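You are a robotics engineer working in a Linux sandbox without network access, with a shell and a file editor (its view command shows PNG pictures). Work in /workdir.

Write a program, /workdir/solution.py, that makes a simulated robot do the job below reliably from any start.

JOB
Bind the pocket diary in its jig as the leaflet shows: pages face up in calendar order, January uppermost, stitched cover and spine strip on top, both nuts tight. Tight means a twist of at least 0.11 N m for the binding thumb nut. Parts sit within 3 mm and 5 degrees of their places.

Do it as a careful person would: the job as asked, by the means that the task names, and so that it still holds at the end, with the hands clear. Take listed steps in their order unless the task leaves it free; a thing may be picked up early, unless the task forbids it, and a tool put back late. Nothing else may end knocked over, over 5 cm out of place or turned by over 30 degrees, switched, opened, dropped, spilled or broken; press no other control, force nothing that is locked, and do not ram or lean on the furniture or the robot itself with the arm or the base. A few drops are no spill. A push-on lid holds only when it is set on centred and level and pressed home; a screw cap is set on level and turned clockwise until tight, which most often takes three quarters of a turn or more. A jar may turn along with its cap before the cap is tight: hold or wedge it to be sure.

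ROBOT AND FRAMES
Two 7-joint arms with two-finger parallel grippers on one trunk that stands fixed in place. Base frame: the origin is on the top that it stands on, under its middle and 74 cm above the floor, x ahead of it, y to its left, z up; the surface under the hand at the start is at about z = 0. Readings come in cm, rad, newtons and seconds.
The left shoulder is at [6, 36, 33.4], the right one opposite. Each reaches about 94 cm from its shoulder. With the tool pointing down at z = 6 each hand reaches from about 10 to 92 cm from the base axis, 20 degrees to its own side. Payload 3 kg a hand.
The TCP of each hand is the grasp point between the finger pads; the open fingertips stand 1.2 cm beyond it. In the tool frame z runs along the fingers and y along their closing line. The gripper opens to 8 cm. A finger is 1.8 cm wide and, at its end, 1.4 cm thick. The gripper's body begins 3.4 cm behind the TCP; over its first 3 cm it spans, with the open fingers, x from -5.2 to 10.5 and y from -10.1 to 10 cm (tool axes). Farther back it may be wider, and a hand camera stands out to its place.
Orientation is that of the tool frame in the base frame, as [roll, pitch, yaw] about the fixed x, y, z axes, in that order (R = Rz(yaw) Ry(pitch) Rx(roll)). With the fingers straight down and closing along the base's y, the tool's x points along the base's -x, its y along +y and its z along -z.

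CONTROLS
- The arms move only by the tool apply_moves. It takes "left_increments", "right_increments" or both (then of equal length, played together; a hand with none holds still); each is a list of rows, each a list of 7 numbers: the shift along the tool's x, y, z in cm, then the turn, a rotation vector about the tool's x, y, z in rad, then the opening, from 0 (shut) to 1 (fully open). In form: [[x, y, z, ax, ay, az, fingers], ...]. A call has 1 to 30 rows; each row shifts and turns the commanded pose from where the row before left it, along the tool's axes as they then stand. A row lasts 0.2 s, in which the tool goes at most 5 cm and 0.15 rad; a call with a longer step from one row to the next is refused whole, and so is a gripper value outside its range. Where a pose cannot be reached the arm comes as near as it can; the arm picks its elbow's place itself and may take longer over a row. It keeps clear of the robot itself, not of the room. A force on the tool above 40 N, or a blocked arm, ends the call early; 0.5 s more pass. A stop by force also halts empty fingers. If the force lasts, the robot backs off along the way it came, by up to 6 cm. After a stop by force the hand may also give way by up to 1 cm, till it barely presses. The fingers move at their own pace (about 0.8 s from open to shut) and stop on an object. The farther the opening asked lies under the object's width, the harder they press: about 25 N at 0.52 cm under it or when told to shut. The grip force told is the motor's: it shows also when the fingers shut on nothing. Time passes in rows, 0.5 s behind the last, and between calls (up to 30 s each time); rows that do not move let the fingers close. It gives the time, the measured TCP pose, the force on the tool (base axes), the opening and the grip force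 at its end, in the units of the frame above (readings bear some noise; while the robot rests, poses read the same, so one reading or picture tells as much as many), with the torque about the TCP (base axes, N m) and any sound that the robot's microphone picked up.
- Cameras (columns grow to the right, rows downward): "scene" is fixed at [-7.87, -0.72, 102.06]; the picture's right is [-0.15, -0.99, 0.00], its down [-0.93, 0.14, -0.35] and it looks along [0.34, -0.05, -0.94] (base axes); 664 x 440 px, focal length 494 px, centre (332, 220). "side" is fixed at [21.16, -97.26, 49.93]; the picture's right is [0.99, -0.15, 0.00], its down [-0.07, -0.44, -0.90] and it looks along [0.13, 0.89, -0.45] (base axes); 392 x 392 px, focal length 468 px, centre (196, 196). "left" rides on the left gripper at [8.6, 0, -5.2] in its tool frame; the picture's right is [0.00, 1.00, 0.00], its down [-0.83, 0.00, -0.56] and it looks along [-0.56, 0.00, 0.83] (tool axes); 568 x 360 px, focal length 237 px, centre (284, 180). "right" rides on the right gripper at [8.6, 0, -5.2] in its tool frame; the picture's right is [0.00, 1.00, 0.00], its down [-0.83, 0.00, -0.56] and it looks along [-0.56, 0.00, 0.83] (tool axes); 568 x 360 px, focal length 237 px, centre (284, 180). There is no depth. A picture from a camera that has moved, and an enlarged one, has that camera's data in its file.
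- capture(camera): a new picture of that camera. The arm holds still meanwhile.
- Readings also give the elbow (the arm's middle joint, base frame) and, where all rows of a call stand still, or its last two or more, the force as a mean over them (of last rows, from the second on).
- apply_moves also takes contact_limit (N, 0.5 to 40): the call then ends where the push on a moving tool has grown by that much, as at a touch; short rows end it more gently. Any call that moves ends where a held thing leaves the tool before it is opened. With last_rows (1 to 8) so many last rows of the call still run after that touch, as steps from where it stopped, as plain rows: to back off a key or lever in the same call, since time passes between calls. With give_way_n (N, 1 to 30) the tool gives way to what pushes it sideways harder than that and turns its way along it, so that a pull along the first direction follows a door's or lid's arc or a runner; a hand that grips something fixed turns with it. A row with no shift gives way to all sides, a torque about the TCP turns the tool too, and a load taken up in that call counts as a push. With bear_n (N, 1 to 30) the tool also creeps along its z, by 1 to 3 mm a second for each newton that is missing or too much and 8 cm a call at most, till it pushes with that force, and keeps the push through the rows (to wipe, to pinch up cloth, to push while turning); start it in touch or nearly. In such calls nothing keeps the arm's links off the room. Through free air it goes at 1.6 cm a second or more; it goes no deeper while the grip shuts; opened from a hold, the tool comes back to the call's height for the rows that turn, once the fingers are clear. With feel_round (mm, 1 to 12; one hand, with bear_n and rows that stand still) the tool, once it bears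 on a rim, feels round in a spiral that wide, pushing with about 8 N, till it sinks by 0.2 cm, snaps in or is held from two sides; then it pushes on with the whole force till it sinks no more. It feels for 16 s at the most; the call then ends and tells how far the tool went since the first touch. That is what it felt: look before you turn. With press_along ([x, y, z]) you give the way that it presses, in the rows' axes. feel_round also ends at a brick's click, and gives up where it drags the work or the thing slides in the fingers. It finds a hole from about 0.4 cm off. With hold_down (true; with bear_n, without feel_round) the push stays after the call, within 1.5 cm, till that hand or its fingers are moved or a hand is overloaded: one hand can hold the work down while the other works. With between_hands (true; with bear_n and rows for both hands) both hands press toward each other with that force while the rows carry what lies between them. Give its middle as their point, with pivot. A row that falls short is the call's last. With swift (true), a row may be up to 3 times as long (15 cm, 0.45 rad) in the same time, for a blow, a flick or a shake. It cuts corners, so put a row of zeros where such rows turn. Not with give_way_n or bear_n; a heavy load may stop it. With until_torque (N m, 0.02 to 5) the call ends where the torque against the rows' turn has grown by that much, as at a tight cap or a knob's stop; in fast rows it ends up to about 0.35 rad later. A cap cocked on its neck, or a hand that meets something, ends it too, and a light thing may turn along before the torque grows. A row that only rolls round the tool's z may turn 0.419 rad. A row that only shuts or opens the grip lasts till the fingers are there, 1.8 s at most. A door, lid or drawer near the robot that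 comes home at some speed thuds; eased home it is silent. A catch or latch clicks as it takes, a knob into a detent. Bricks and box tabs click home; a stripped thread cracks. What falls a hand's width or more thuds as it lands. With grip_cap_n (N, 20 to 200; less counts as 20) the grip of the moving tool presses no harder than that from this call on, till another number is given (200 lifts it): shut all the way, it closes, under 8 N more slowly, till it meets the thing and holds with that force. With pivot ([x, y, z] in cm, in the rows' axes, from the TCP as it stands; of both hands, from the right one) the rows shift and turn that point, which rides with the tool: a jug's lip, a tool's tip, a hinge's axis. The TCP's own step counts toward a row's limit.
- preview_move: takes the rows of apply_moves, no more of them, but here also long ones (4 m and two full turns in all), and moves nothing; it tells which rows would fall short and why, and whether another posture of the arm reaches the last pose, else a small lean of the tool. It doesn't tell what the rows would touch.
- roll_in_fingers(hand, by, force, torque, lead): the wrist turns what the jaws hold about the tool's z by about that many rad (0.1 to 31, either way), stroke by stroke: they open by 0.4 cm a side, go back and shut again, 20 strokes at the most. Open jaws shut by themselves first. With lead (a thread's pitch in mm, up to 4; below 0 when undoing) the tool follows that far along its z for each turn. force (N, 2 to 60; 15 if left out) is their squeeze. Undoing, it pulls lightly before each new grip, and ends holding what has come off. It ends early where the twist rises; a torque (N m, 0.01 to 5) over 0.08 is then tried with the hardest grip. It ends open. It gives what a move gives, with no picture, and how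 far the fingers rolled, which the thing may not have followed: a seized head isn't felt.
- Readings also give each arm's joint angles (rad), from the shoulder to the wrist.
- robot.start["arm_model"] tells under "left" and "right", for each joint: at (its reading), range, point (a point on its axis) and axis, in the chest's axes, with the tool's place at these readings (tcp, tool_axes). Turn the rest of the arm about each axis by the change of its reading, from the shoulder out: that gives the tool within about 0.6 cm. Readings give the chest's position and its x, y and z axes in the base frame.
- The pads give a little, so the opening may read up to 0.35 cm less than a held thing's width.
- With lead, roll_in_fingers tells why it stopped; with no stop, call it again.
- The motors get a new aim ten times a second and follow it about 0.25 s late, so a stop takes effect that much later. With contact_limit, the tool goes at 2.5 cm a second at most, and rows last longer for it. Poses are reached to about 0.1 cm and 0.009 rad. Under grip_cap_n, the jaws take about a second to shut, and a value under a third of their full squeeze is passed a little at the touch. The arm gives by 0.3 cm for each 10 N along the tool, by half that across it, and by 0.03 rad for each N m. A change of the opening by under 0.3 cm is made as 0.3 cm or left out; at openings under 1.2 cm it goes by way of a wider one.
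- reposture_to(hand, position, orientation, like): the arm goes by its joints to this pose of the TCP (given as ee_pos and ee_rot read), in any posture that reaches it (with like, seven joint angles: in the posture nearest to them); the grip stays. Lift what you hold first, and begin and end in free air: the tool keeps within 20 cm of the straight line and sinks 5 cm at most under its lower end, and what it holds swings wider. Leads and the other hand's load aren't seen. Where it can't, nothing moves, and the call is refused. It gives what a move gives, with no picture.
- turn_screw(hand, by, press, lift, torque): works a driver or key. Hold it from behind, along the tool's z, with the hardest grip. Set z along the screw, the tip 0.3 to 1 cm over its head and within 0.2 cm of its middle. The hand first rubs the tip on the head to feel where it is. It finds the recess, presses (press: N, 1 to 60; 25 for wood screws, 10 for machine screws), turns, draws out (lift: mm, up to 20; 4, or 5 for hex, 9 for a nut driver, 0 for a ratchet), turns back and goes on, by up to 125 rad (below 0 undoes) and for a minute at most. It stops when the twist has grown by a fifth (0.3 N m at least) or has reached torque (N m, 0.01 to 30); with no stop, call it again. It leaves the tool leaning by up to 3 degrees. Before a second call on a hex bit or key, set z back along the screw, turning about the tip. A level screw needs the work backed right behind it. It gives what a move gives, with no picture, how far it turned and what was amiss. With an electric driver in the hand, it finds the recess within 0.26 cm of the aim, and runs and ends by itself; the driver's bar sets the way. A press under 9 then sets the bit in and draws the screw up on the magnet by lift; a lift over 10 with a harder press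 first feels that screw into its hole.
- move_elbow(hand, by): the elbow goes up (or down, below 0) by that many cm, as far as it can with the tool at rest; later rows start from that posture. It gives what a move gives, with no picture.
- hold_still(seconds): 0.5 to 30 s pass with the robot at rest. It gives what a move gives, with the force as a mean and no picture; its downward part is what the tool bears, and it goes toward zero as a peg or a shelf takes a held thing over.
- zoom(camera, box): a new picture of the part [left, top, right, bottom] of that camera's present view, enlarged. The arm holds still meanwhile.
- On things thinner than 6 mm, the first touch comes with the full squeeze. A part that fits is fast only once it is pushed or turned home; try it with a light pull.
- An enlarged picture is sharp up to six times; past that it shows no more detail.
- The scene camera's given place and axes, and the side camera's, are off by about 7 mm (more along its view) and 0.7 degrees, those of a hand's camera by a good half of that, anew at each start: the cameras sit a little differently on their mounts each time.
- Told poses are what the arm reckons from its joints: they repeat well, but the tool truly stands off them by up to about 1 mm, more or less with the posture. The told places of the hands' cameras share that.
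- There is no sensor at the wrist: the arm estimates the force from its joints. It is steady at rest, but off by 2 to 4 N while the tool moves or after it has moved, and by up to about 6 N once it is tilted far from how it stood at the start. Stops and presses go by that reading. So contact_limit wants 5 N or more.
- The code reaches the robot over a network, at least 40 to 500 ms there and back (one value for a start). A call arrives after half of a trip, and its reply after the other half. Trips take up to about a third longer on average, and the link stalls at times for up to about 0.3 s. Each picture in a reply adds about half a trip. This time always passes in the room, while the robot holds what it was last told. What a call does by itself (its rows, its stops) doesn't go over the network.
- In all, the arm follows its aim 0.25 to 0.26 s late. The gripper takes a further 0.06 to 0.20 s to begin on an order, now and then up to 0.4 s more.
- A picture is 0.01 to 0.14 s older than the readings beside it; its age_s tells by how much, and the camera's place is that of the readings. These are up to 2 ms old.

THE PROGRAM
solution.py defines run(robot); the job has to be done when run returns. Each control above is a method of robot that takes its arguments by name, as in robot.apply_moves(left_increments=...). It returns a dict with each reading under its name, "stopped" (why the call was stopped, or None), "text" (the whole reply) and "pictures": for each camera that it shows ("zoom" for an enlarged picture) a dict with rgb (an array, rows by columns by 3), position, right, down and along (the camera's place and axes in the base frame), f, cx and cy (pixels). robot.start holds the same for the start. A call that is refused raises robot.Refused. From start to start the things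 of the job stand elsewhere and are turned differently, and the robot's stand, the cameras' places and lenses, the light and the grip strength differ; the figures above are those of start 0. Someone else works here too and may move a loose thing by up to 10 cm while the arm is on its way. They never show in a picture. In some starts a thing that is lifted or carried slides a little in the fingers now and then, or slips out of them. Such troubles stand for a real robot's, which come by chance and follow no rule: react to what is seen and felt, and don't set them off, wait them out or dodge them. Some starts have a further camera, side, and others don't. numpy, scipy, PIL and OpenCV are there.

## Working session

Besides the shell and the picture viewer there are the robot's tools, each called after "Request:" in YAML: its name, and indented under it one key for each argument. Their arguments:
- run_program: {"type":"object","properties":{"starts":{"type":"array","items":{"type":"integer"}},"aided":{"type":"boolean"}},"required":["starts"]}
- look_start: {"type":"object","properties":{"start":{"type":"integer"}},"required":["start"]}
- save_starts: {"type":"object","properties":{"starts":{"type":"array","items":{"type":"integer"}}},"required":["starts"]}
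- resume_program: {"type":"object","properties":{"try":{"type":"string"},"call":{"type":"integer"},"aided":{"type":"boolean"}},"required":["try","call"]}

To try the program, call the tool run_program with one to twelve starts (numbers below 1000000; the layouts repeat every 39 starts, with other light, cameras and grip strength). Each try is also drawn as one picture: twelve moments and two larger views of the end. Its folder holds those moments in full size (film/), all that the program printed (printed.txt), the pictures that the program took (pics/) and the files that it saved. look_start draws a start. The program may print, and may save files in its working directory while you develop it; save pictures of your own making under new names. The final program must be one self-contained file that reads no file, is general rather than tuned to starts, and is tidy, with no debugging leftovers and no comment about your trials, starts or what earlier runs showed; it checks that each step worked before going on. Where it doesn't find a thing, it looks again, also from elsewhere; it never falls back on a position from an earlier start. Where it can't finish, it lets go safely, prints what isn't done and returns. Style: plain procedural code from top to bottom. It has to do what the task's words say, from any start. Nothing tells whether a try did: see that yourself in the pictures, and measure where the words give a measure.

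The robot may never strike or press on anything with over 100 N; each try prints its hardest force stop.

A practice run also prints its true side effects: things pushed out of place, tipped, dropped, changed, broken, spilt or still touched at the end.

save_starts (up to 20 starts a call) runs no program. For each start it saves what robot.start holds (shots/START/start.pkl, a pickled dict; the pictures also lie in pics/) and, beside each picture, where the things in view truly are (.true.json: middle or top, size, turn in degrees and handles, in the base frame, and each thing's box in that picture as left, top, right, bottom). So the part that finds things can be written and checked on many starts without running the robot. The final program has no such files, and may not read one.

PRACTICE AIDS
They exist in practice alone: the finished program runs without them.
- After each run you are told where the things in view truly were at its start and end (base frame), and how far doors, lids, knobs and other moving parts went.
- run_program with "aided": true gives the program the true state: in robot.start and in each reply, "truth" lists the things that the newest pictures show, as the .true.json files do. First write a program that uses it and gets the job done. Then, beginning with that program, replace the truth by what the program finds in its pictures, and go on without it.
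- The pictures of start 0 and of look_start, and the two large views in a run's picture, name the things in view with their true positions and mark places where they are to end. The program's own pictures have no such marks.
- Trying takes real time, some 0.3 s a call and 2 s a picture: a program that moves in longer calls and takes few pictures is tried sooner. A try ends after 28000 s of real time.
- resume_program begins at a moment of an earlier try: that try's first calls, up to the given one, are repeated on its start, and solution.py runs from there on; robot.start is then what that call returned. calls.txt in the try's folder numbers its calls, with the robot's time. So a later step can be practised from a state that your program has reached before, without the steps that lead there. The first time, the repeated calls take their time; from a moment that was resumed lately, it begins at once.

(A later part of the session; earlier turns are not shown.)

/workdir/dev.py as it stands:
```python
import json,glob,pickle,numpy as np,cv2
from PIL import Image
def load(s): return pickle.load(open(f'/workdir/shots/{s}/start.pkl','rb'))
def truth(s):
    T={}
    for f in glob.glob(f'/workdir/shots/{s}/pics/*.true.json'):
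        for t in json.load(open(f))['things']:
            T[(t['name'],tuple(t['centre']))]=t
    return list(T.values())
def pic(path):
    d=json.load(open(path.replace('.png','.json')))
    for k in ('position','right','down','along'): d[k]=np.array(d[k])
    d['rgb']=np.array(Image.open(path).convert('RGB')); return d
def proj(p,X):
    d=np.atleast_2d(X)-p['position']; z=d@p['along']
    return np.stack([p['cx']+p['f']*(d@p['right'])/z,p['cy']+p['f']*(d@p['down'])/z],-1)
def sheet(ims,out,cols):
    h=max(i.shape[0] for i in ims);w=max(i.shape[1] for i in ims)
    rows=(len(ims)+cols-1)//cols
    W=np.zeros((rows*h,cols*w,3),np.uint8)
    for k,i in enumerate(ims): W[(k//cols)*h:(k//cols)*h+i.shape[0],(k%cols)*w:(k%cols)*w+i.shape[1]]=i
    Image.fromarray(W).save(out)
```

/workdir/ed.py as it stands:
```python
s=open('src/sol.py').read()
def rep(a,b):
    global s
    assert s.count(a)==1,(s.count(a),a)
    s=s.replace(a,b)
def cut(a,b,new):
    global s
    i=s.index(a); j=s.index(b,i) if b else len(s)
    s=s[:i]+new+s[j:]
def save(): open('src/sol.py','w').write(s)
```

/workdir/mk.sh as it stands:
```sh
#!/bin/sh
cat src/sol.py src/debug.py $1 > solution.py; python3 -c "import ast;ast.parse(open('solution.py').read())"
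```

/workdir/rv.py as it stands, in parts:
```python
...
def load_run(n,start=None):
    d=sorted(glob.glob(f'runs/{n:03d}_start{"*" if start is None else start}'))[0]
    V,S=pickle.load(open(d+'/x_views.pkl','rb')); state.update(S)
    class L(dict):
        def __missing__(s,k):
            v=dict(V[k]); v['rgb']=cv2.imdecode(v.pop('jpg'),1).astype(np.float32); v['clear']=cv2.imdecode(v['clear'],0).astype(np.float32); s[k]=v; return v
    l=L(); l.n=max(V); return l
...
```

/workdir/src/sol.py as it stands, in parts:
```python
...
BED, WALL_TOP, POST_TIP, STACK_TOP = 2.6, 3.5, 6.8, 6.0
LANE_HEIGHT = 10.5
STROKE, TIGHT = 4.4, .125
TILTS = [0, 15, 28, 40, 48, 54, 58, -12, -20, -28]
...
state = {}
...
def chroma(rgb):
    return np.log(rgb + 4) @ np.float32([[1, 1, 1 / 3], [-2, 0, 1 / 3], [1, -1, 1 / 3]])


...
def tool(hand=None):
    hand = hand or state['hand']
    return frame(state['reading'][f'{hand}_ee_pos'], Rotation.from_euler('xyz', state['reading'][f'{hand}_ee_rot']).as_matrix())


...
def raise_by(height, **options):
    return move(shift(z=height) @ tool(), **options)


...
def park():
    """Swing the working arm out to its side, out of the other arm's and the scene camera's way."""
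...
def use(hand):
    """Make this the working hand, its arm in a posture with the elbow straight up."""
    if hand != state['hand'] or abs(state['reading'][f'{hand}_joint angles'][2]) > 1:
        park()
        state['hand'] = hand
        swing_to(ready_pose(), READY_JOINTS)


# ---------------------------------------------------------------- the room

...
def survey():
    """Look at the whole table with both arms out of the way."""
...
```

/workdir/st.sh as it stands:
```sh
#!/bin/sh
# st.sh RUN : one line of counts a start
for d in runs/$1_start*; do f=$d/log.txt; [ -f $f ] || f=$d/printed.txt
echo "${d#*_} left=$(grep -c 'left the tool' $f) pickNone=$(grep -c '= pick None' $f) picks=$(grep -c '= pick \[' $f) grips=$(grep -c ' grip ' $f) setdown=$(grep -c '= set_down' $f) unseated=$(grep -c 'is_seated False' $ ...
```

View /workdir/shots/53/pics/000_side.png

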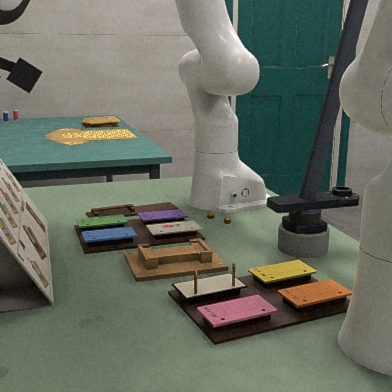

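```bash
cd /workdir && python3 - <<'E'
exec(open('ed.py').read())
rep("LANE_HEIGHT = 10.5\n","LANE_HEIGHT, OVER_LEAFLET = 10.5, 34\n")
rep("""        state['hand'] = hand
        park()
    view = survey()
""","""        state['hand'] = hand
        raise_by(max(OVER_LEAFLET - tool()[2, 3], 0))
        park()
    view = survey()
""")
save()
E
./mk.sh
for r in 035 041 043 044 048; do ./st.sh $r; done | cut -c1-170 | awk '{print $1,$2,$3,$4,$6,$7,$8,$9,$10,$11,$12,$13}'; grep -h -B3 -A2 'left the tool' runs/0[345]*/log.txt | cut -c1-160 | head -80
```

```text
start1 left=0 pickNone=0 picks=12 setdown=1 unseated=0 missed=0 nostart=0 gone=0 rif=0 spiral=2 reach=0
start10 left=0 pickNone=0 picks=12 setdown=1 unseated=0 missed=2 nostart=0 gone=0 rif=0 spiral=2 reach=3
start13 left=0 pickNone=0 picks=12 setdown=1 unseated=0 missed=0 nostart=0 gone=0 rif=0 spiral=2 reach=0
start14 left=0 pickNone=0 picks=14 setdown=2 unseated=1 missed=0 nostart=0 gone=0 rif=0 spiral=2 reach=0
start17 left=0 pickNone=0 picks=11 setdown=0 unseated=0 missed=0 nostart=0 gone=0 rif=0 spiral=2 reach=0
start19 left=0 pickNone=0 picks=12 setdown=1 unseated=0 missed=0 nostart=0 gone=0 rif=0 spiral=2 reach=0
start21 left=0 pickNone=3 picks=12 setdown=1 unseated=0 missed=12 nostart=0 gone=0 rif=0 spiral=2 reach=0
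start30 left=0 pickNone=0 picks=13 setdown=2 unseated=0 missed=0 nostart=0 gone=0 rif=0 spiral=2 reach=0
start33 left=0 pickNone=0 picks=13 setdown=2 unseated=0 missed=0 nostart=0 gone=0 rif=0 spiral=2 reach=0
start35 left=0 pickNone=0 picks=14 setdown=2 unseated=0 missed=0 nostart=1 gone=0 rif=0 spiral=2 reach=0
start5 left=0 pickNone=0 picks=12 setdown=1 unseated=0 missed=0 nostart=0 gone=0 rif=0 spiral=2 reach=0
start7 left=0 pickNone=1 picks=12 setdown=1 unseated=0 missed=3 nostart=0 gone=0 rif=0 spiral=2 reach=0
start21 left=0 pickNone=0 picks=12 setdown=1 unseated=0 missed=0 nostart=0 gone=0 rif=20 spiral=2 reach=0
start33 left=0 pickNone=0 picks=14 setdown=3 unseated=0 missed=0 nostart=0 gone=0 rif=20 spiral=1 reach=0
start41 left=0 pickNone=0 picks=11 setdown=0 unseated=0 missed=0 nostart=0 gone=0 rif=20 spiral=2 reach=0
start7 left=0 pickNone=0 picks=12 setdown=1 unseated=0 missed=0 nostart=0 gone=0 rif=24 spiral=2 reach=0
start8 left=0 pickNone=0 picks=11 setdown=0 unseated=0 missed=0 nostart=0 gone=0 rif=15 spiral=2 reach=3
start9 left=0 pickNone=0 picks=11 setdown=0 unseated=0 missed=0 nostart=0 gone=0 rif=22 spiral=1 reach=0
start10 left=0 pickNone=0 picks=13 setdown=2 unseated=0 missed=0 nostart=0 gone=0 rif=11 spiral=0 reach=0
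start12 left=0 pickNone=0 picks=12 setdown=1 unseated=0 missed=0 nostart=0 gone=0 rif=11 spiral=0 reach=0
start15 left=0 pickNone=0 picks=11 setdown=0 unseated=0 missed=0 nostart=0 gone=0 rif=11 spiral=0 reach=0
start16 left=0 pickNone=0 picks=11 setdown=0 unseated=0 missed=0 nostart=0 gone=0 rif=11 spiral=0 reach=0
start18 left=0 pickNone=0 picks=12 setdown=1 unseated=0 missed=0 nostart=0 gone=0 rif=11 spiral=0 reach=0
start20 left=0 pickNone=0 picks=12 setdown=1 unseated=0 missed=0 nostart=0 gone=0 rif=11 spiral=1 reach=0
start22 left=0 pickNone=0 picks=12 setdown=1 unseated=0 missed=0 nostart=0 gone=0 rif=11 spiral=0 reach=0
start24 left=0 pickNone=0 picks=11 setdown=0 unseated=0 missed=0 nostart=0 gone=0 rif=11 spiral=0 reach=0
start41 left=0 pickNone=0 picks=12 setdown=1 unseated=0 missed=0 nostart=0 gone=0 rif=21 spiral=1 reach=0
start8 left=0 pickNone=0 picks=14 setdown=2 unseated=0 missed=0 nostart=1 gone=0 rif=11 spiral=0 reach=0
start42 left=0 pickNone=0 picks=13 setdown=2 unseated=0 missed=0 nostart=0 gone=0 rif=5 spiral=0 reach=0
start43 left=0 pickNone=0 picks=12 setdown=1 unseated=0 missed=0 nostart=0 gone=0 rif=5 spiral=1 reach=0
start50 left=0 pickNone=0 picks=11 setdown=0 unseated=0 missed=0 nostart=0 gone=0 rif=5 spiral=1 reach=0
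start62 left=0 pickNone=0 picks=13 setdown=2 unseated=0 missed=0 nostart=0 gone=0 rif=5 spiral=2 reach=0
start64 left=0 pickNone=0 picks=12 setdown=1 unseated=0 missed=0 nostart=0 gone=0 rif=5 spiral=0 reach=0
start65 left=0 pickNone=0 picks=13 setdown=1 unseated=0 missed=0 nostart=1 gone=0 rif=5 spiral=0 reach=0
start66 left=0 pickNone=0 picks=12 setdown=1 unseated=0 missed=0 nostart=0 gone=0 rif=5 spiral=0 reach=0
start67 left=0 pickNone=0 picks=14 setdown=3 unseated=0 missed=0 nostart=0 gone=0 rif=5 spiral=0 reach=0
start70 left=0 pickNone=0 picks=9 setdown=0 unseated=0 missed=1 nostart=0 gone=0 rif=0 spiral=0 reach=4
start71 left=0 pickNone=0 picks=11 setdown=0 unseated=0 missed=0 nostart=0 gone=0 rif=5 spiral=0 reach=0
start73 left=0 pickNone=0 picks=14 setdown=3 unseated=0 missed=0 nostart=0 gone=0 rif=5 spiral=0 reach=0
start75 left=0 pickNone=0 picks=12 setdown=1 unseated=0 missed=0 nostart=0 gone=0 rif=5 spiral=0 reach=0
start45 left=0 pickNone=0 picks=8 setdown=0 unseated=0 missed=0 nostart=0 gone=0 rif=0 spiral=0 reach=0
start6 left=0 pickNone=0 picks=8 setdown=0 unseated=0 missed=0 nostart=0 gone=0 rif=0 spiral=0 reach=0
start70 left=0 pickNone=1 picks=9 setdown=0 unseated=0 missed=5 nostart=0 gone=0 rif=0 spiral=0 reach=0
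start77 left=0 pickNone=0 picks=11 setdown=0 unseated=0 missed=0 nostart=0 gone=0 rif=5 spiral=0 reach=0
```

Request:
run_program:
  starts: [53,201,202,203,204,205,206,207,208,209,210,211]
  aided: true

```text
start 53: the program ran to its end; ended at 958 s after 518 calls; force stops 0; side effects: none; picture: runs/055_start53/film.png
truly, at the start (base frame, cm): back cover middle [24.9, 15.0, 4.1], turned -83.0 degrees; purple page block middle [23.1, -23.0, 2.2], turned -88.0 degrees; orange page block middle [10.1, 22.3, 2.2], turned -83.0 degrees; blue page block middle [36.7, -13.6, 2.2], turned -88.0 degrees; yellow page block middle [11.2, 13.3, 2.2], turned -83.0 degrees; green page block middle [36.9, -22.6, 2.2], turned -88.0 degrees; pink page block middle [23.7, 24.0, 2.2], turned -83.0 degrees; stitched front cover middle [22.9, -14.1, 2.2], turned -88.0 degrees; spine strip middle [32.9, -33.4, 1.8], turned -83.0 degrees; binding thumb nut middle [8.7, -19.7, 0.6], turned 39.0 degrees; binding thumb nut middle [11.2, -24.1, 0.6], turned 80.0 degrees; leaflet middle [58.2, -10.3, 13.3], turned -91.0 degrees; cotton reel middle [62.6, -50.0, 2.8], turned -90.0 degrees; gathering board middle [29.9, -18.4, 1.0], turned -88.0 degrees
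truly, at the end (base frame, cm): back cover middle [26.6, 0.0, 4.7], turned -90.0 degrees; purple page block middle [26.6, 0.0, 3.1], turned -90.0 degrees; orange page block middle [26.6, 0.0, 3.5], turned -90.0 degrees; blue page block middle [26.6, 0.0, 3.9], turned -90.0 degrees; yellow page block middle [26.6, 0.0, 4.3], turned -90.0 degrees; green page block middle [26.6, 0.0, 4.7], turned -90.0 degrees; pink page block middle [26.6, 0.0, 5.1], turned -90.0 degrees; stitched front cover middle [26.6, 0.0, 5.4], turned -90.0 degrees; spine strip middle [26.6, 1.9, 5.8], turned -90.0 degrees; binding thumb nut middle [29.9, 1.9, 6.6], turned 32.0 degrees; binding thumb nut middle [23.3, 1.9, 6.6], turned -81.0 degrees
The diary is bound and both nuts are tight.

start 201: the program ran to its end; ended at 54 s after 25 calls; force stops 0; side effects: none; picture: runs/055_start201/film.png
truly, at the start (base frame, cm): back cover middle [44.4, 14.8, 4.1], turned -87.0 degrees; purple page block middle [18.4, -23.0, 2.2], turned -91.0 degrees; orange page block middle [30.2, 23.2, 2.2], turned -87.0 degrees; blue page block middle [32.4, -14.2, 2.2], turned -91.0 degrees; yellow page block middle [30.6, 14.2, 2.2], turned -87.0 degrees; green page block middle [32.2, -23.2, 2.2], turned -91.0 degrees; pink page block middle [44.0, 23.9, 2.2], turned -87.0 degrees; stitched front cover middle [18.6, -14.0, 2.2], turned -91.0 degrees; spine strip middle [36.6, -33.0, 1.8], turned -90.0 degrees; binding thumb nut middle [16.9, -33.8, 0.6], turned -76.0 degrees; binding thumb nut middle [45.4, 0.9, 0.6], turned 28.0 degrees; leaflet middle [62.7, -5.0, 13.3], turned -89.0 degrees; gathering board middle [37.3, 19.0, 1.0], turned -87.0 degrees; cotton reel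 middle [67.6, -50.0, 2.8], turned -90.0 degrees; strip rest middle [31.6, -33.0, 0.8], turned -90.0 degrees; cotton reel middle [62.6, -57.0, 2.8], turned -90.0 degrees
truly, at the end (base frame, cm): back cover middle [44.4, 14.8, 4.1], turned -87.0 degrees; purple page block middle [18.4, -23.0, 2.2], turned -91.0 degrees; orange page block middle [30.2, 23.2, 2.2], turned -87.0 degrees; blue page block middle [32.4, -14.2, 2.2], turned -91.0 degrees; yellow page block middle [30.6, 14.2, 2.2], turned -87.0 degrees; green page block middle [32.2, -23.2, 2.2], turned -91.0 degrees; pink page block middle [44.0, 23.9, 2.2], turned -87.0 degrees; stitched front cover middle [18.6, -14.0, 2.2], turned -91.0 degrees; spine strip middle [36.6, -33.0, 1.8], turned -90.0 degrees; binding thumb nut middle [16.9, -33.8, 0.6], turned -76.0 degrees; binding thumb nut middle [45.4, 0.9, 0.6], turned 28.0 degrees
Not finished: the right camera does not see the jig clearly.

start 202: the program ran to its end; ended at 797 s after 530 calls; force stops 0; side effects: none; picture: runs/055_start202/film.png
truly, at the start (base frame, cm): back cover middle [41.9, 24.4, 4.1], turned -74.0 degrees; purple page block middle [26.5, -16.5, 2.2], turned -94.0 degrees; orange page block middle [26.1, 29.3, 2.2], turned -74.0 degrees; blue page block middle [40.9, -8.4, 2.2], turned -94.0 degrees; yellow page block middle [28.6, 20.7, 2.2], turned -74.0 degrees; green page block middle [40.3, -17.4, 2.2], turned -94.0 degrees; pink page block middle [39.4, 33.1, 2.2], turned -74.0 degrees; stitched front cover middle [27.2, -7.5, 2.2], turned -94.0 degrees; spine strip middle [37.9, -29.7, 1.8], turned -55.0 degrees; binding thumb nut middle [27.6, -36.2, 1.2], turned 49.0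 degrees; binding thumb nut middle [17.7, -8.9, 0.6], turned 144.0 degrees; leaflet middle [62.3, -1.8, 13.3], turned -97.0 degrees; gathering board middle [34.0, 26.9, 1.0], turned -74.0 degrees
truly, at the end (base frame, cm): back cover middle [31.6, 5.0, 4.7], turned -90.0 degrees; purple page block middle [31.6, 5.0, 3.1], turned -90.0 degrees; orange page block middle [31.5, 5.0, 3.5], turned -90.0 degrees; blue page block middle [31.6, 5.0, 3.9], turned -89.0 degrees; yellow page block middle [31.5, 5.0, 4.3], turned -90.0 degrees; green page block middle [31.6, 5.0, 4.7], turned -90.0 degrees; pink page block middle [31.6, 5.0, 5.1], turned -89.0 degrees; stitched front cover middle [31.5, 5.0, 5.4], turned -90.0 degrees; spine strip middle [31.6, 6.9, 5.8], turned -90.0 degrees; binding thumb nut middle [28.3, 6.9, 6.6], turned 71.0 degrees; binding thumb nut middle [34.9, 6.9, 6.6], turned 149.0 degrees
The diary is bound and both nuts are tight.

start 203: the program ran to its end; ended at 818 s after 438 calls; force stops 0; side effects: none; picture: runs/055_start203/film.png
truly, at the start (base frame, cm): back cover middle [39.0, 23.4, 4.1], turned -76.0 degrees; purple page block middle [16.4, -14.9, 2.2], turned -94.0 degrees; orange page block middle [23.4, 28.8, 2.2], turned -76.0 degrees; blue page block middle [30.8, -6.9, 2.2], turned -94.0 degrees; yellow page block middle [25.6, 20.1, 2.2], turned -76.0 degrees; green page block middle [30.2, -15.8, 2.2], turned -94.0 degrees; pink page block middle [36.8, 32.2, 2.2], turned -76.0 degrees; stitched front cover middle [17.0, -6.0, 2.2], turned -94.0 degrees; spine strip middle [31.8, -27.3, 1.8], turned -88.0 degrees; binding thumb nut middle [28.8, -37.3, 0.6], turned 132.0 degrees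; binding thumb nut middle [23.7, -33.6, 0.6], turned 136.0 degrees; leaflet middle [60.3, 14.1, 13.3], turned -90.0 degrees; gathering board middle [31.2, 26.1, 1.0], turned -76.0 degrees; gathering board middle [23.6, -10.9, 1.0], turned -94.0 degrees
truly, at the end (base frame, cm): back cover middle [31.6, 5.0, 4.7], turned -90.0 degrees; purple page block middle [31.7, 5.0, 3.1], turned -90.0 degrees; orange page block middle [31.6, 5.0, 3.5], turned -90.0 degrees; blue page block middle [31.6, 5.0, 3.9], turned -90.0 degrees; yellow page block middle [31.6, 5.0, 4.3], turned -90.0 degrees; green page block middle [31.6, 5.0, 4.7], turned -90.0 degrees; pink page block middle [31.6, 5.0, 5.1], turned -90.0 degrees; stitched front cover middle [31.6, 4.9, 5.4], turned -90.0 degrees; spine strip middle [31.7, 6.8, 5.8], turned -90.0 degrees; binding thumb nut middle [34.9, 6.9, 6.6], turned 138.0 degrees; binding thumb nut middle [28.3, 6.9, 6.6], turned 173.0 degrees
The diary is bound and both nuts are tight.

start 204: the program ran to its end; ended at 560 s after 391 calls; force stops 0; side effects: none; picture: runs/055_start204/film.png
truly, at the start (base frame, cm): back cover middle [37.1, 17.1, 4.1], turned -88.0 degrees; purple page block middle [25.5, -19.2, 2.2], turned -89.0 degrees; orange page block middle [22.9, 25.6, 2.2], turned -88.0 degrees; blue page block middle [39.2, -10.0, 2.2], turned -89.0 degrees; yellow page block middle [23.3, 16.6, 2.2], turned -88.0 degrees; green page block middle [39.3, -19.0, 2.2], turned -89.0 degrees; pink page block middle [36.7, 26.1, 2.2], turned -88.0 degrees; stitched front cover middle [25.4, -10.2, 2.2], turned -89.0 degrees; spine strip middle [36.6, -28.0, 1.8], turned -90.0 degrees; binding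 thumb nut middle [37.0, -35.1, 0.6], turned -135.0 degrees; binding thumb nut middle [14.8, -4.3, 0.6], turned 107.0 degrees; leaflet middle [59.5, 3.0, 13.3], turned -93.0 degrees; gathering board middle [32.4, -14.6, 1.0], turned -89.0 degrees; gathering board middle [30.0, 21.3, 1.0], turned -88.0 degrees
truly, at the end (base frame, cm): back cover middle [31.6, 5.0, 4.7], turned -90.0 degrees; purple page block middle [31.6, 5.1, 3.1], turned -90.0 degrees; orange page block middle [31.6, 5.1, 3.5], turned -90.0 degrees; blue page block middle [31.5, 5.1, 3.9], turned -90.0 degrees; yellow page block middle [31.6, 5.1, 4.3], turned -90.0 degrees; green page block middle [31.6, 5.1, 4.7], turned -90.0 degrees; pink page block middle [31.6, 5.1, 5.1], turned -90.0 degrees; stitched front cover middle [31.6, 5.0, 5.4], turned -90.0 degrees; spine strip middle [31.5, 6.9, 5.8], turned -90.0 degrees; binding thumb nut middle [48.6, 13.4, 0.9], turned -151.0 degrees; binding thumb nut middle [34.9, 6.9, 6.6], turned 89.0 degrees
Not finished: no hand reaches the lying nut.

start 205: the program ran to its end; ended at 930 s after 486 calls; force stops 0; side effects: none; picture: runs/055_start205/film.png
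truly, at the start (base frame, cm): back cover middle [35.2, 13.8, 4.1], turned -82.0 degrees; purple page block middle [24.7, -28.0, 2.2], turned -91.0 degrees; orange page block middle [20.3, 20.8, 2.2], turned -82.0 degrees; blue page block middle [38.7, -19.3, 2.2], turned -91.0 degrees; yellow page block middle [21.5, 11.9, 2.2], turned -82.0 degrees; green page block middle [38.5, -28.3, 2.2], turned -91.0 degrees; pink page block middle [33.9, 22.7, 2.2], turned -82.0 degrees; stitched front cover middle [24.9, -19.1, 2.2], turned -91.0 degrees; spine strip middle [42.7, -39.1, 1.8], turned -97.0 degrees; binding thumb nut middle [22.3, -35.5, 0.6], turned -120.0 degrees; binding thumb nut middle [12.9, -1.6, 0.6], turned -108.0 degrees; leaflet middle [61.9, -7.5, 13.3], turned -96.0 degrees; gathering board middle [27.7, 17.2, 1.0], turned -82.0 degrees; gathering board middle [31.7, -23.7, 1.0], turned -91.0 degrees; strip rest middle [37.8, -38.5, 0.8], turned -97.0 degrees
truly, at the end (base frame, cm): back cover middle [31.6, -5.0, 4.7], turned -90.0 degrees; purple page block middle [31.6, -5.0, 3.1], turned -90.0 degrees; orange page block middle [31.6, -5.0, 3.5], turned -90.0 degrees; blue page block middle [31.6, -5.0, 3.9], turned -90.0 degrees; yellow page block middle [31.7, -5.0, 4.3], turned -90.0 degrees; green page block middle [31.6, -5.0, 4.7], turned -90.0 degrees; pink page block middle [31.6, -5.0, 5.1], turned -90.0 degrees; stitched front cover middle [31.7, -5.0, 5.4], turned -90.0 degrees; spine strip middle [31.7, -3.1, 5.8], turned -90.0 degrees; binding thumb nut middle [28.3, -3.1, 6.6], turned -71.0 degrees; binding thumb nut middle [34.9, -3.1, 6.6], turned -170.0 degrees
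The diary is bound and both nuts are tight.

start 206: the program ran to its end; ended at 821 s after 471 calls; force stops 0; side effects: none; picture: runs/055_start206/film.png
truly, at the start (base frame, cm): back cover middle [43.4, 22.9, 4.1], turned -78.0 degrees; purple page block middle [23.2, -18.7, 2.2], turned -88.0 degrees; orange page block middle [28.0, 28.8, 2.2], turned -78.0 degrees; blue page block middle [36.7, -9.3, 2.2], turned -88.0 degrees; yellow page block middle [29.9, 20.0, 2.2], turned -78.0 degrees; green page block middle [37.0, -18.3, 2.2], turned -88.0 degrees; pink page block middle [41.5, 31.7, 2.2], turned -78.0 degrees; stitched front cover middle [22.9, -9.7, 2.2], turned -88.0 degrees; spine strip middle [47.8, -29.4, 1.8], turned -72.0 degrees; binding thumb nut middle [21.6, -27.0, 0.6], turned 117.0 degrees; binding thumb nut middle [44.6, 0.3, 0.6], turned -95.0 degrees; leaflet middle [63.1, 12.0, 13.3], turned -93.0 degrees; gathering board middle [35.7, 25.8, 1.0], turned -78.0 degrees
truly, at the end (base frame, cm): back cover middle [31.6, 5.0, 4.7], turned -90.0 degrees; purple page block middle [31.6, 5.0, 3.1], turned -90.0 degrees; orange page block middle [31.5, 5.0, 3.5], turned -90.0 degrees; blue page block middle [31.6, 5.1, 3.9], turned -90.0 degrees; yellow page block middle [31.5, 5.0, 4.3], turned -90.0 degrees; green page block middle [31.6, 5.0, 4.7], turned -90.0 degrees; pink page block middle [31.6, 5.0, 5.1], turned -90.0 degrees; stitched front cover middle [31.6, 5.0, 5.4], turned -90.0 degrees; spine strip middle [31.6, 6.9, 5.8], turned -90.0 degrees; binding thumb nut middle [34.9, 6.9, 6.6], turned 120.0 degrees; binding thumb nut middle [28.3, 6.9, 6.6], turned -90.0 degrees
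The diary is bound and both nuts are tight.

start 207: the program ran to its end; ended at 752 s after 454 calls; force stops 0; side effects: none; picture: runs/055_start207/film.png
truly, at the start (base frame, cm): back cover middle [39.5, 20.1, 4.1], turned -94.0 degrees; purple page block middle [29.6, -18.3, 2.2], turned -81.0 degrees; orange page block middle [26.5, 30.2, 2.2], turned -94.0 degrees; blue page block middle [41.8, -7.2, 2.2], turned -81.0 degrees; yellow page block middle [25.8, 21.2, 2.2], turned -94.0 degrees; green page block middle [43.3, -16.1, 2.2], turned -81.0 degrees; pink page block middle [40.2, 29.1, 2.2], turned -94.0 degrees; stitched front cover middle [28.2, -9.5, 2.2], turned -81.0 degrees; spine strip middle [36.6, -28.0, 1.8], turned -90.0 degrees; binding thumb nut middle [37.3, -36.6, 0.6], turned -30.0 degrees; binding thumb nut middle [16.6, -24.8, 0.6], turned -51.0 degrees; leaflet middle [62.7, 4.1, 13.3], turned -89.0 degrees; gathering board middle [35.7, -12.8, 1.0], turned -81.0 degrees; cotton reel middle [67.6, -45.0, 2.8], turned -90.0 degrees; gathering board middle [33.0, 25.1, 1.0], turned -94.0 degrees; strip rest middle [31.6, -28.0, 0.8], turned -90.0 degrees
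truly, at the end (base frame, cm): back cover middle [31.6, 5.0, 4.7], turned -90.0 degrees; purple page block middle [31.6, 5.0, 3.1], turned -91.0 degrees; orange page block middle [31.5, 5.0, 3.5], turned -91.0 degrees; blue page block middle [31.6, 5.0, 3.9], turned -90.0 degrees; yellow page block middle [31.6, 5.0, 4.3], turned -90.0 degrees; green page block middle [31.5, 5.0, 4.7], turned -90.0 degrees; pink page block middle [31.6, 5.0, 5.1], turned -90.0 degrees; stitched front cover middle [31.6, 5.0, 5.4], turned -90.0 degrees; spine strip middle [31.6, 6.9, 5.8], turned -90.0 degrees; binding thumb nut middle [28.3, 6.9, 6.6], turned 172.0 degrees; binding thumb nut middle [34.9, 6.9, 6.6], turned -46.0 degrees
The diary is bound and both nuts are tight.

start 208: the program ran to its end; ended at 744 s after 457 calls; force stops 0; side effects: none; picture: runs/055_start208/film.png
truly, at the start (base frame, cm): back cover middle [26.2, 9.1, 4.1], turned -92.0 degrees; purple page block middle [29.2, -28.5, 2.2], turned -90.0 degrees; orange page block middle [12.8, 18.6, 2.2], turned -92.0 degrees; blue page block middle [43.0, -19.5, 2.2], turned -90.0 degrees; yellow page block middle [12.4, 9.6, 2.2], turned -92.0 degrees; green page block middle [43.0, -28.5, 2.2], turned -90.0 degrees; pink page block middle [26.6, 18.1, 2.2], turned -92.0 degrees; stitched front cover middle [29.2, -19.6, 2.2], turned -90.0 degrees; spine strip middle [45.5, -39.7, 1.8], turned -69.0 degrees; binding thumb nut middle [4.7, -19.7, 0.6], turned 108.0 degrees; binding thumb nut middle [18.7, -1.9, 0.6], turned 83.0 degrees; leaflet middle [64.3, -8.3, 13.3], turned -91.0 degrees; gathering board middle [36.1, -24.1, 1.0], turned -90.0 degrees; strip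 rest middle [40.8, -41.4, 0.8], turned -69.0 degrees; cotton reel middle [67.6, -55.0, 2.8], turned -90.0 degrees; cotton reel middle [62.6, -62.0, 2.8], turned -90.0 degrees
truly, at the end (base frame, cm): back cover middle [31.6, -5.0, 4.7], turned -90.0 degrees; purple page block middle [31.6, -5.0, 3.1], turned -90.0 degrees; orange page block middle [31.6, -4.9, 3.5], turned -90.0 degrees; blue page block middle [31.6, -4.9, 3.9], turned -90.0 degrees; yellow page block middle [31.6, -4.9, 4.3], turned -90.0 degrees; green page block middle [31.6, -4.9, 4.7], turned -90.0 degrees; pink page block middle [31.6, -4.9, 5.1], turned -90.0 degrees; stitched front cover middle [31.6, -5.0, 5.4], turned -90.0 degrees; spine strip middle [31.6, -3.1, 5.8], turned -90.0 degrees; binding thumb nut middle [34.9, -3.1, 6.6], turned 103.0 degrees; binding thumb nut middle [28.3, -3.1, 6.6], turned 39.0 degrees
The diary is bound and both nuts are tight.

start 209: the program ran to its end; ended at 890 s after 524 calls; force stops 0; side effects: none; picture: runs/055_start209/film.png
truly, at the start (base frame, cm): back cover middle [24.9, 15.0, 4.1], turned -83.0 degrees; purple page block middle [23.1, -23.0, 2.2], turned -88.0 degrees; orange page block middle [10.1, 22.3, 2.2], turned -83.0 degrees; blue page block middle [36.7, -13.6, 2.2], turned -88.0 degrees; yellow page block middle [11.2, 13.3, 2.2], turned -83.0 degrees; green page block middle [36.9, -22.6, 2.2], turned -88.0 degrees; pink page block middle [23.7, 24.0, 2.2], turned -83.0 degrees; stitched front cover middle [22.9, -14.1, 2.2], turned -88.0 degrees; spine strip middle [32.9, -33.4, 1.8], turned -83.0 degrees; binding thumb nut middle [8.7, -19.7, 0.6], turned 39.0 degrees; binding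 thumb nut middle [11.2, -24.1, 0.6], turned 80.0 degrees; leaflet middle [58.2, -10.3, 13.3], turned -91.0 degrees; gathering board middle [29.9, -18.4, 1.0], turned -88.0 degrees
truly, at the end (base frame, cm): back cover middle [26.6, 0.0, 4.7], turned -90.0 degrees; purple page block middle [26.6, 0.1, 3.1], turned -89.0 degrees; orange page block middle [26.6, 0.1, 3.5], turned -89.0 degrees; blue page block middle [26.6, 0.1, 3.9], turned -89.0 degrees; yellow page block middle [26.6, 0.1, 4.3], turned -89.0 degrees; green page block middle [26.6, 0.1, 4.7], turned -89.0 degrees; pink page block middle [26.6, 0.1, 5.1], turned -89.0 degrees; stitched front cover middle [26.6, 0.0, 5.4], turned -89.0 degrees; spine strip middle [26.6, 1.9, 5.8], turned -89.0 degrees; binding thumb nut middle [23.3, 1.9, 6.6], turned -122.0 degrees; binding thumb nut middle [29.9, 1.9, 6.6], turned -88.0 degrees
The diary is bound and both nuts are tight.

start 210: the program ran to its end; ended at 1065 s after 584 calls; force stops 0; side effects: none; picture: runs/055_start210/film.png
truly, at the start (base frame, cm): back cover middle [37.5, 20.9, 4.1], turned -83.0 degrees; purple page block middle [18.9, -18.4, 2.2], turned -84.0 degrees; orange page block middle [22.7, 28.2, 2.2], turned -83.0 degrees; blue page block middle [31.6, -7.9, 2.2], turned -84.0 degrees; yellow page block middle [23.8, 19.3, 2.2], turned -83.0 degrees; green page block middle [32.6, -16.9, 2.2], turned -84.0 degrees; pink page block middle [36.4, 29.8, 2.2], turned -83.0 degrees; stitched front cover middle [17.9, -9.5, 2.2], turned -84.0 degrees; spine strip middle [34.7, -28.8, 1.8], turned -94.0 degrees; binding thumb nut middle [40.3, -35.2, 0.6], turned -166.0 degrees; binding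 thumb nut middle [20.3, 2.0, 0.6], turned 10.0 degrees; leaflet middle [62.1, -5.2, 13.3], turned -99.0 degrees; gathering board middle [30.1, 24.5, 1.0], turned -83.0 degrees
truly, at the end (base frame, cm): back cover middle [31.6, 5.0, 4.7], turned -90.0 degrees; purple page block middle [31.7, 5.0, 3.1], turned -90.0 degrees; orange page block middle [31.6, 5.0, 3.5], turned -91.0 degrees; blue page block middle [31.6, 5.0, 3.9], turned -91.0 degrees; yellow page block middle [31.6, 5.0, 4.3], turned -91.0 degrees; green page block middle [31.6, 5.0, 4.7], turned -91.0 degrees; pink page block middle [31.6, 5.0, 5.1], turned -91.0 degrees; stitched front cover middle [31.6, 4.9, 5.4], turned -91.0 degrees; spine strip middle [31.7, 6.9, 5.8], turned -91.0 degrees; binding thumb nut middle [28.3, 6.9, 6.6], turned 152.0 degrees; binding thumb nut middle [34.9, 6.8, 6.6], turned 6.0 degrees
The diary is bound and both nuts are tight.

start 211: the program ran to its end; ended at 1075 s after 710 calls; force stops 1, the hardest at 40 N; side effects: none; picture: runs/055_start211/film.png
truly, at the start (base frame, cm): back cover middle [37.9, 24.6, 4.1], turned -118.0 degrees; purple page block middle [13.6, -9.1, 2.2], turned -103.0 degrees; orange page block middle [29.9, 39.1, 2.2], turned -118.0 degrees; blue page block middle [29.1, -3.5, 2.2], turned -103.0 degrees; yellow page block middle [25.8, 31.1, 2.2], turned -118.0 degrees; green page block middle [27.0, -12.2, 2.2], turned -103.0 degrees; pink page block middle [42.2, 32.6, 2.2], turned -118.0 degrees; stitched front cover middle [15.6, -0.4, 2.2], turned -103.0 degrees; spine strip middle [35.9, -22.5, 1.8], turned -89.0 degrees; binding thumb nut middle [41.1, -5.1, 0.6], turned 12.0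 degrees; binding thumb nut middle [26.8, -30.3, 0.6], turned -137.0 degrees; leaflet middle [61.6, 2.3, 13.3], turned -88.0 degrees; gathering board middle [33.9, 31.8, 1.0], turned -118.0 degrees
truly, at the end (base frame, cm): back cover middle [31.6, 10.0, 4.7], turned -90.0 degrees; purple page block middle [31.6, 10.0, 3.1], turned -90.0 degrees; orange page block middle [31.6, 10.0, 3.5], turned -90.0 degrees; blue page block middle [31.6, 10.0, 3.9], turned -90.0 degrees; yellow page block middle [31.6, 10.0, 4.3], turned -90.0 degrees; green page block middle [31.6, 10.0, 4.7], turned -90.0 degrees; pink page block middle [31.6, 10.0, 5.1], turned -90.0 degrees; stitched front cover middle [31.6, 10.0, 5.4], turned -89.0 degrees; spine strip middle [31.5, 11.9, 5.8], turned -89.0 degrees; binding thumb nut middle [28.3, 11.9, 6.6], turned -165.0 degrees; binding thumb nut middle [34.9, 11.9, 6.6], turned -142.0 degrees
The diary is bound and both nuts are tight.
```

```bash
cd /workdir && ./st.sh 055 | cut -c1-150; cut -c1-200 runs/055_start201/log.txt | grep -v 'head pan'; python3 rv.py 055 201 1 2 3 4 5 6; cat rv.py
```

```text
start201 left=0 pickNone=0 picks=0 grips=0 setdown=0 unseated=0 missed=0 nostart=0 gone=0 rif=0 spiral=0 reach=0 surveys=1 | Not finished: the right c
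start202 left=0 pickNone=0 picks=12 grips=14 setdown=1 unseated=0 missed=0 nostart=0 gone=0 rif=5 spiral=0 reach=0 surveys=3 | The diary is bound and 
start203 left=0 pickNone=0 picks=11 grips=11 setdown=0 unseated=0 missed=0 nostart=0 gone=0 rif=5 spiral=1 reach=0 surveys=2 | The diary is bound and 
start204 left=0 pickNone=0 picks=11 grips=13 setdown=0 unseated=0 missed=0 nostart=0 gone=1 rif=0 spiral=1 reach=0 surveys=3 | Not finished: no hand r
start205 left=0 pickNone=0 picks=13 grips=13 setdown=2 unseated=0 missed=0 nostart=0 gone=0 rif=5 spiral=1 reach=0 surveys=2 | The diary is bound and 
start206 left=0 pickNone=0 picks=11 grips=13 setdown=0 unseated=0 missed=0 nostart=0 gone=0 rif=5 spiral=0 reach=0 surveys=2 | The diary is bound and 
start207 left=0 pickNone=0 picks=12 grips=12 setdown=1 unseated=0 missed=0 nostart=0 gone=0 rif=5 spiral=0 reach=0 surveys=2 | The diary is bound and 
start208 left=0 pickNone=0 picks=12 grips=12 setdown=1 unseated=0 missed=0 nostart=0 gone=0 rif=5 spiral=0 reach=0 surveys=2 | The diary is bound and 
start209 left=0 pickNone=0 picks=14 grips=14 setdown=3 unseated=0 missed=0 nostart=0 gone=0 rif=5 spiral=0 reach=0 surveys=2 | The diary is bound and 
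start210 left=0 pickNone=0 picks=17 grips=19 setdown=5 unseated=0 missed=1 nostart=3 gone=0 rif=5 spiral=4 reach=0 surveys=7 | The diary is bound and 
start211 left=0 pickNone=0 picks=14 grips=15 setdown=2 unseated=0 missed=0 nostart=1 gone=0 rif=5 spiral=0 reach=0 surveys=5 | The diary is bound and 
start53 left=0 pickNone=0 picks=14 grips=14 setdown=3 unseated=0 missed=0 nostart=0 gone=0 rif=5 spiral=0 reach=0 surveys=2 | The diary is bound and b
18s c6  survey
18s c7  = survey v1
18s c7   spot v1 jig [32.25 0.50 0.00 y0.0 l0.0] 
40s c23   refine (v2,v3,v4,v5,v6) jig ([31.75 0.14 -0.00 y-0.1 l0.0],0.04) d [-0.5  -0.36 -0.  ] 
40s c23   calib share 0.05 5
54s c25  real 70 {'n': 6, 't0': 1798162401, 'depth': 0, 'calls': 25, 'apply_moves': 10, 't_apply_moves': 29, 'reposture_to': 4, 't_reposture_to': 26, 'capture': 6, 't_capture': 10, 'preview_move': 5, 
import pickle,sys,glob
exec(open('src/sol.py').read())
from dev import sheet,Image
np.set_printoptions(precision=3,suppress=True,linewidth=200)
def load_run(n,start=None):
    d=sorted(glob.glob(f'runs/{n:03d}_start{"*" if start is None else start}'))[0]
    V,S=pickle.load(open(d+'/x_views.pkl','rb')); state.update(S)
    class L(dict):
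        def __missing__(s,k):
            v=dict(V[k]); v['rgb']=cv2.imdecode(v.pop('jpg'),1).astype(np.float32); v['clear']=cv2.imdecode(v['clear'],0).astype(np.float32); s[k]=v; return v
    l=L(); l.n=max(V); return l
def draw(v,name=None,pose=None,reach=3,k=2):
    im=cv2.resize((v['rgb']*(.8+.2*v['clear'][...,None])).astype(np.uint8),None,fx=k,fy=k,interpolation=cv2.INTER_CUBIC)
    cv2.putText(im,str(v['n']),(5,22),0,.8,(255,255,0),2)
    if name is None: return im
    T=inv(camera_of(v))@pose
    for s,c in model_of(name):
        for u in outline(v,s,T)[1]: cv2.circle(im,tuple(np.round((u+.5)*k-.5).astype(int).tolist()),1,(0,255,255),-1)
        P,at,n,w=find_edges(v,s,c,T,reach)
        for u,ww in zip(at,w):
            if ww>.3: cv2.circle(im,tuple(np.round((u+.5)*k-.5).astype(int).tolist()),1,(255,0,0),-1)
    return im
def P(x,y,z,yaw=0): return shift(x,y,z,rz=np.radians(yaw))
if __name__=='__main__':
    V=load_run(int(sys.argv[1]),None if sys.argv[2]=='-' else sys.argv[2]); ids=[int(a) for a in sys.argv[3:]]
    sheet([draw(V[i],k=1) for i in ids],'view/a.png',min(3,len(ids)))
```

View /workdir/view/a.png

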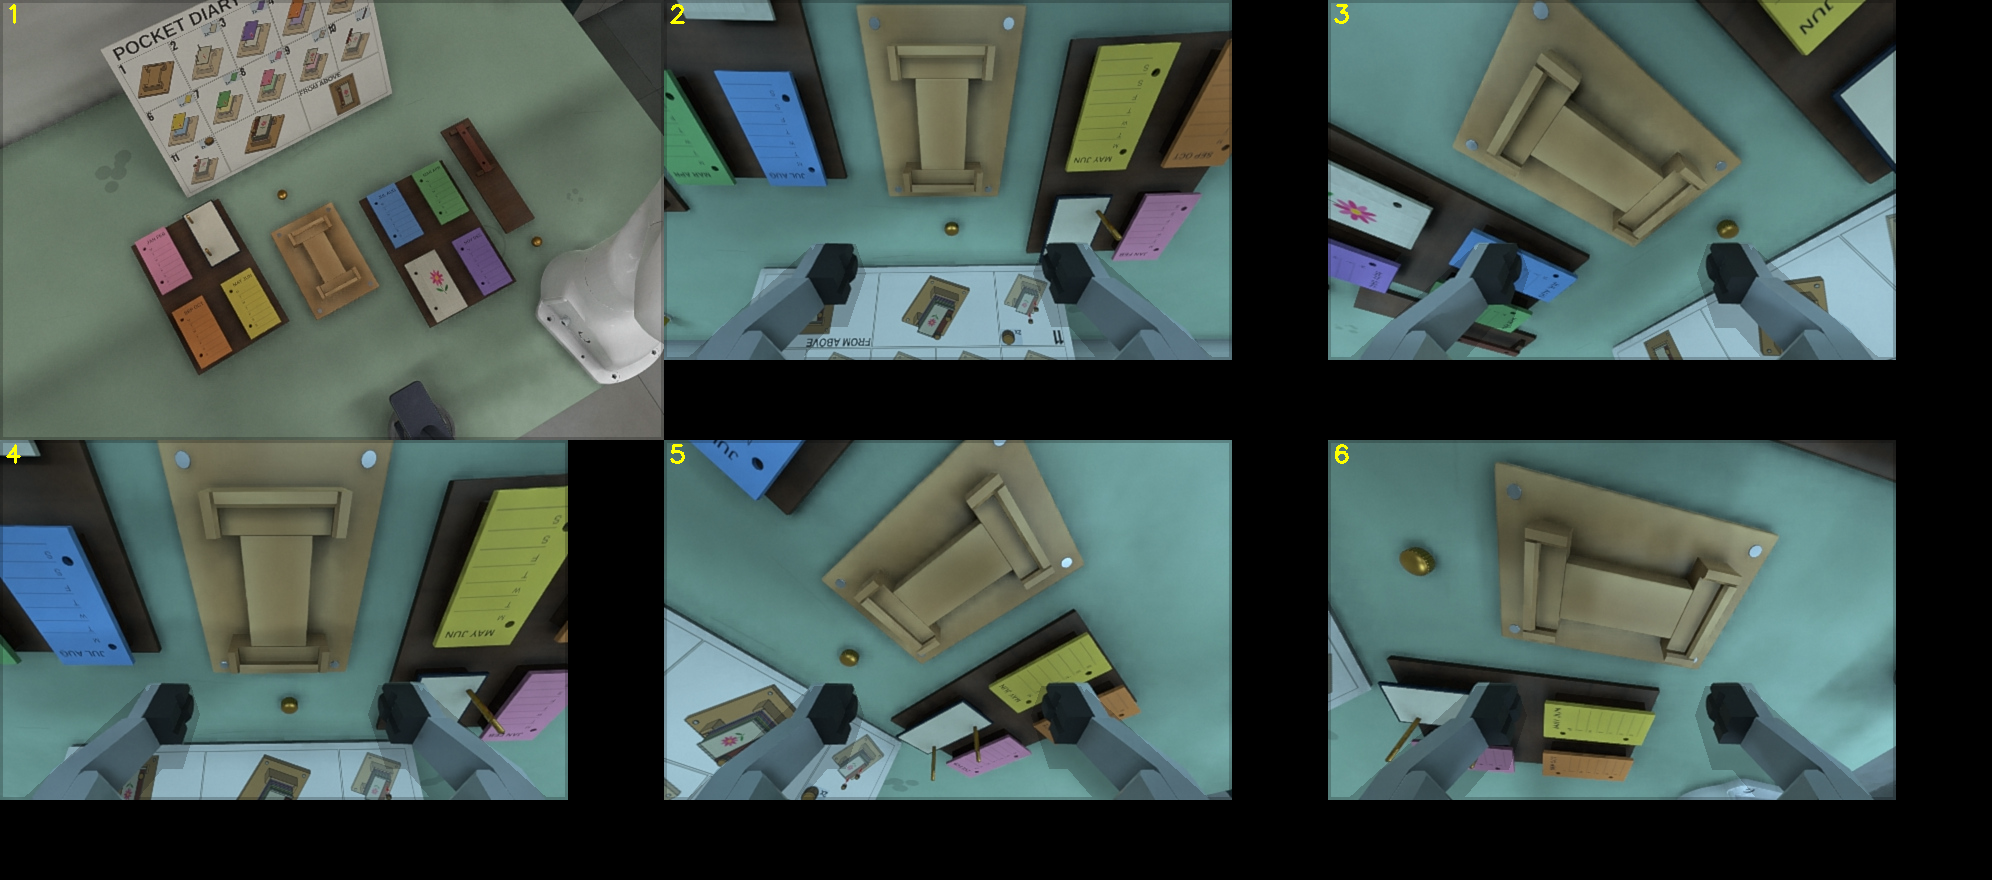

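Request:
save_starts:
  starts: [300,301,302,303,304,305,306,307,308,309,310,311,312,313,314,315,316,317,318,319]

```text
shots/300: start.pkl, pics/000_scene.true.json, pics/000_right.true.json, pics/000_left.true.json, pics/000_side.true.json
shots/301: start.pkl, pics/000_scene.true.json, pics/000_right.true.json, pics/000_left.true.json, pics/000_side.true.json
shots/302: start.pkl, pics/000_scene.true.json, pics/000_right.true.json, pics/000_left.true.json, pics/000_side.true.json
shots/303: start.pkl, pics/000_scene.true.json, pics/000_right.true.json, pics/000_left.true.json, pics/000_side.true.json
shots/304: start.pkl, pics/000_scene.true.json, pics/000_right.true.json, pics/000_left.true.json, pics/000_side.true.json
shots/305: start.pkl, pics/000_scene.true.json, pics/000_right.true.json, pics/000_left.true.json, pics/000_side.true.json
shots/306: start.pkl, pics/000_scene.true.json, pics/000_right.true.json, pics/000_left.true.json, pics/000_side.true.json
shots/307: start.pkl, pics/000_scene.true.json, pics/000_right.true.json, pics/000_left.true.json, pics/000_side.true.json
shots/308: start.pkl, pics/000_scene.true.json, pics/000_right.true.json, pics/000_left.true.json, pics/000_side.true.json
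shots/309: start.pkl, pics/000_scene.true.json, pics/000_right.true.json, pics/000_left.true.json, pics/000_side.true.json
shots/310: start.pkl, pics/000_scene.true.json, pics/000_right.true.json, pics/000_left.true.json, pics/000_side.true.json
shots/311: start.pkl, pics/000_scene.true.json, pics/000_right.true.json, pics/000_left.true.json, pics/000_side.true.json
shots/312: start.pkl, pics/000_scene.true.json, pics/000_right.true.json, pics/000_left.true.json, pics/000_side.true.json
shots/313: start.pkl, pics/000_scene.true.json, pics/000_right.true.json, pics/000_left.true.json, pics/000_side.true.json
shots/314: start.pkl, pics/000_scene.true.json, pics/000_right.true.json, pics/000_left.true.json, pics/000_side.true.json
shots/315: start.pkl, pics/000_scene.true.json, pics/000_right.true.json, pics/000_left.true.json, pics/000_side.true.json
shots/316: start.pkl, pics/000_scene.true.json, pics/000_right.true.json, pics/000_left.true.json, pics/000_side.true.json
shots/317: start.pkl, pics/000_scene.true.json, pics/000_right.true.json, pics/000_left.true.json, pics/000_side.true.json
shots/318: start.pkl, pics/000_scene.true.json, pics/000_right.true.json, pics/000_left.true.json, pics/000_side.true.json
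shots/319: start.pkl, pics/000_scene.true.json, pics/000_right.true.json, pics/000_left.true.json, pics/000_side.true.json
```

Request:
save_starts:
  starts: [320,321,322,323,324,325,326,327,328,329,330,331,332,333,334,335,336,337,338,339]

```text
shots/320: start.pkl, pics/000_scene.true.json, pics/000_right.true.json, pics/000_left.true.json, pics/000_side.true.json
shots/321: start.pkl, pics/000_scene.true.json, pics/000_right.true.json, pics/000_left.true.json, pics/000_side.true.json
shots/322: start.pkl, pics/000_scene.true.json, pics/000_right.true.json, pics/000_left.true.json, pics/000_side.true.json
shots/323: start.pkl, pics/000_scene.true.json, pics/000_right.true.json, pics/000_left.true.json, pics/000_side.true.json
shots/324: start.pkl, pics/000_scene.true.json, pics/000_right.true.json, pics/000_left.true.json, pics/000_side.true.json
shots/325: start.pkl, pics/000_scene.true.json, pics/000_right.true.json, pics/000_left.true.json, pics/000_side.true.json
shots/326: start.pkl, pics/000_scene.true.json, pics/000_right.true.json, pics/000_left.true.json, pics/000_side.true.json
shots/327: start.pkl, pics/000_scene.true.json, pics/000_right.true.json, pics/000_left.true.json, pics/000_side.true.json
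shots/328: start.pkl, pics/000_scene.true.json, pics/000_right.true.json, pics/000_left.true.json, pics/000_side.true.json
shots/329: start.pkl, pics/000_scene.true.json, pics/000_right.true.json, pics/000_left.true.json, pics/000_side.true.json
shots/330: start.pkl, pics/000_scene.true.json, pics/000_right.true.json, pics/000_left.true.json, pics/000_side.true.json
shots/331: start.pkl, pics/000_scene.true.json, pics/000_right.true.json, pics/000_left.true.json, pics/000_side.true.json
shots/332: start.pkl, pics/000_scene.true.json, pics/000_right.true.json, pics/000_left.true.json, pics/000_side.true.json
shots/333: start.pkl, pics/000_scene.true.json, pics/000_right.true.json, pics/000_left.true.json, pics/000_side.true.json
shots/334: start.pkl, pics/000_scene.true.json, pics/000_right.true.json, pics/000_left.true.json, pics/000_side.true.json
shots/335: start.pkl, pics/000_scene.true.json, pics/000_right.true.json, pics/000_left.true.json, pics/000_side.true.json
shots/336: start.pkl, pics/000_scene.true.json, pics/000_right.true.json, pics/000_left.true.json, pics/000_side.true.json
shots/337: start.pkl, pics/000_scene.true.json, pics/000_right.true.json, pics/000_left.true.json, pics/000_side.true.json
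shots/338: start.pkl, pics/000_scene.true.json, pics/000_right.true.json, pics/000_left.true.json, pics/000_side.true.json
shots/339: start.pkl, pics/000_scene.true.json, pics/000_right.true.json, pics/000_left.true.json, pics/000_side.true.json
```

```bash
cd /workdir; cat > t30.py <<'E'
exec(open('rv.py').read().split("if __name__")[0])
import os
def mc(rgb):
    tones = chroma(cv2.blur(rgb, (3, 3))).reshape(-1, 3)
    tones = tones[(tones[:, 2] > 3.6) & (tones[:, 0] < -.2)]
    counts, a, b = np.histogram2d(tones[:, 0], tones[:, 1], 120, [[-1, -.1], [-.7, .7]])
    i, j = np.unravel_index(cv2.GaussianBlur(counts, (0, 0), 2).argmax(), counts.shape)
    return np.median(tones[np.hypot(tones[:, 0] - a[i], tones[:, 1] - b[j]) < .07], 0)
V=load_run(55,201)
print(state['mat'], mc(np.vstack([V[i]['rgb'] for i in range(2,7)])))
out=[]
for d in sorted(glob.glob('runs/0[345]*/x_views.pkl')):
    try: S=pickle.load(open(d,'rb'))[1]
    except Exception: continue
    for k,v in (S.get('mat') or {}).items(): out.append((k,*v))
for k in ('scene','left','right'):
    A=np.array([o[1:] for o in out if o[0]==k]); print(k,len(A),A.min(0),A.max(0),A.mean(0),A.std(0))
E
python3 t30.py
```

```text
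{'scene': array([-0.291,  0.004,  4.696], dtype=float32), 'right': array([-0.254,  0.283,  4.614], dtype=float32)} [-0.387 -0.346  4.772]
scene 74 [-0.353 -0.139  4.547] [-0.247  0.17   4.971] [-0.3    0.011  4.732] [0.029 0.061 0.097]
left 73 [-0.347 -0.089  4.538] [-0.256  0.161  4.982] [-0.299  0.018  4.714] [0.023 0.065 0.114]
right 74 [-0.364 -0.135  4.451] [-0.222  0.283  5.033] [-0.294  0.02   4.698] [0.027 0.068 0.125]
```

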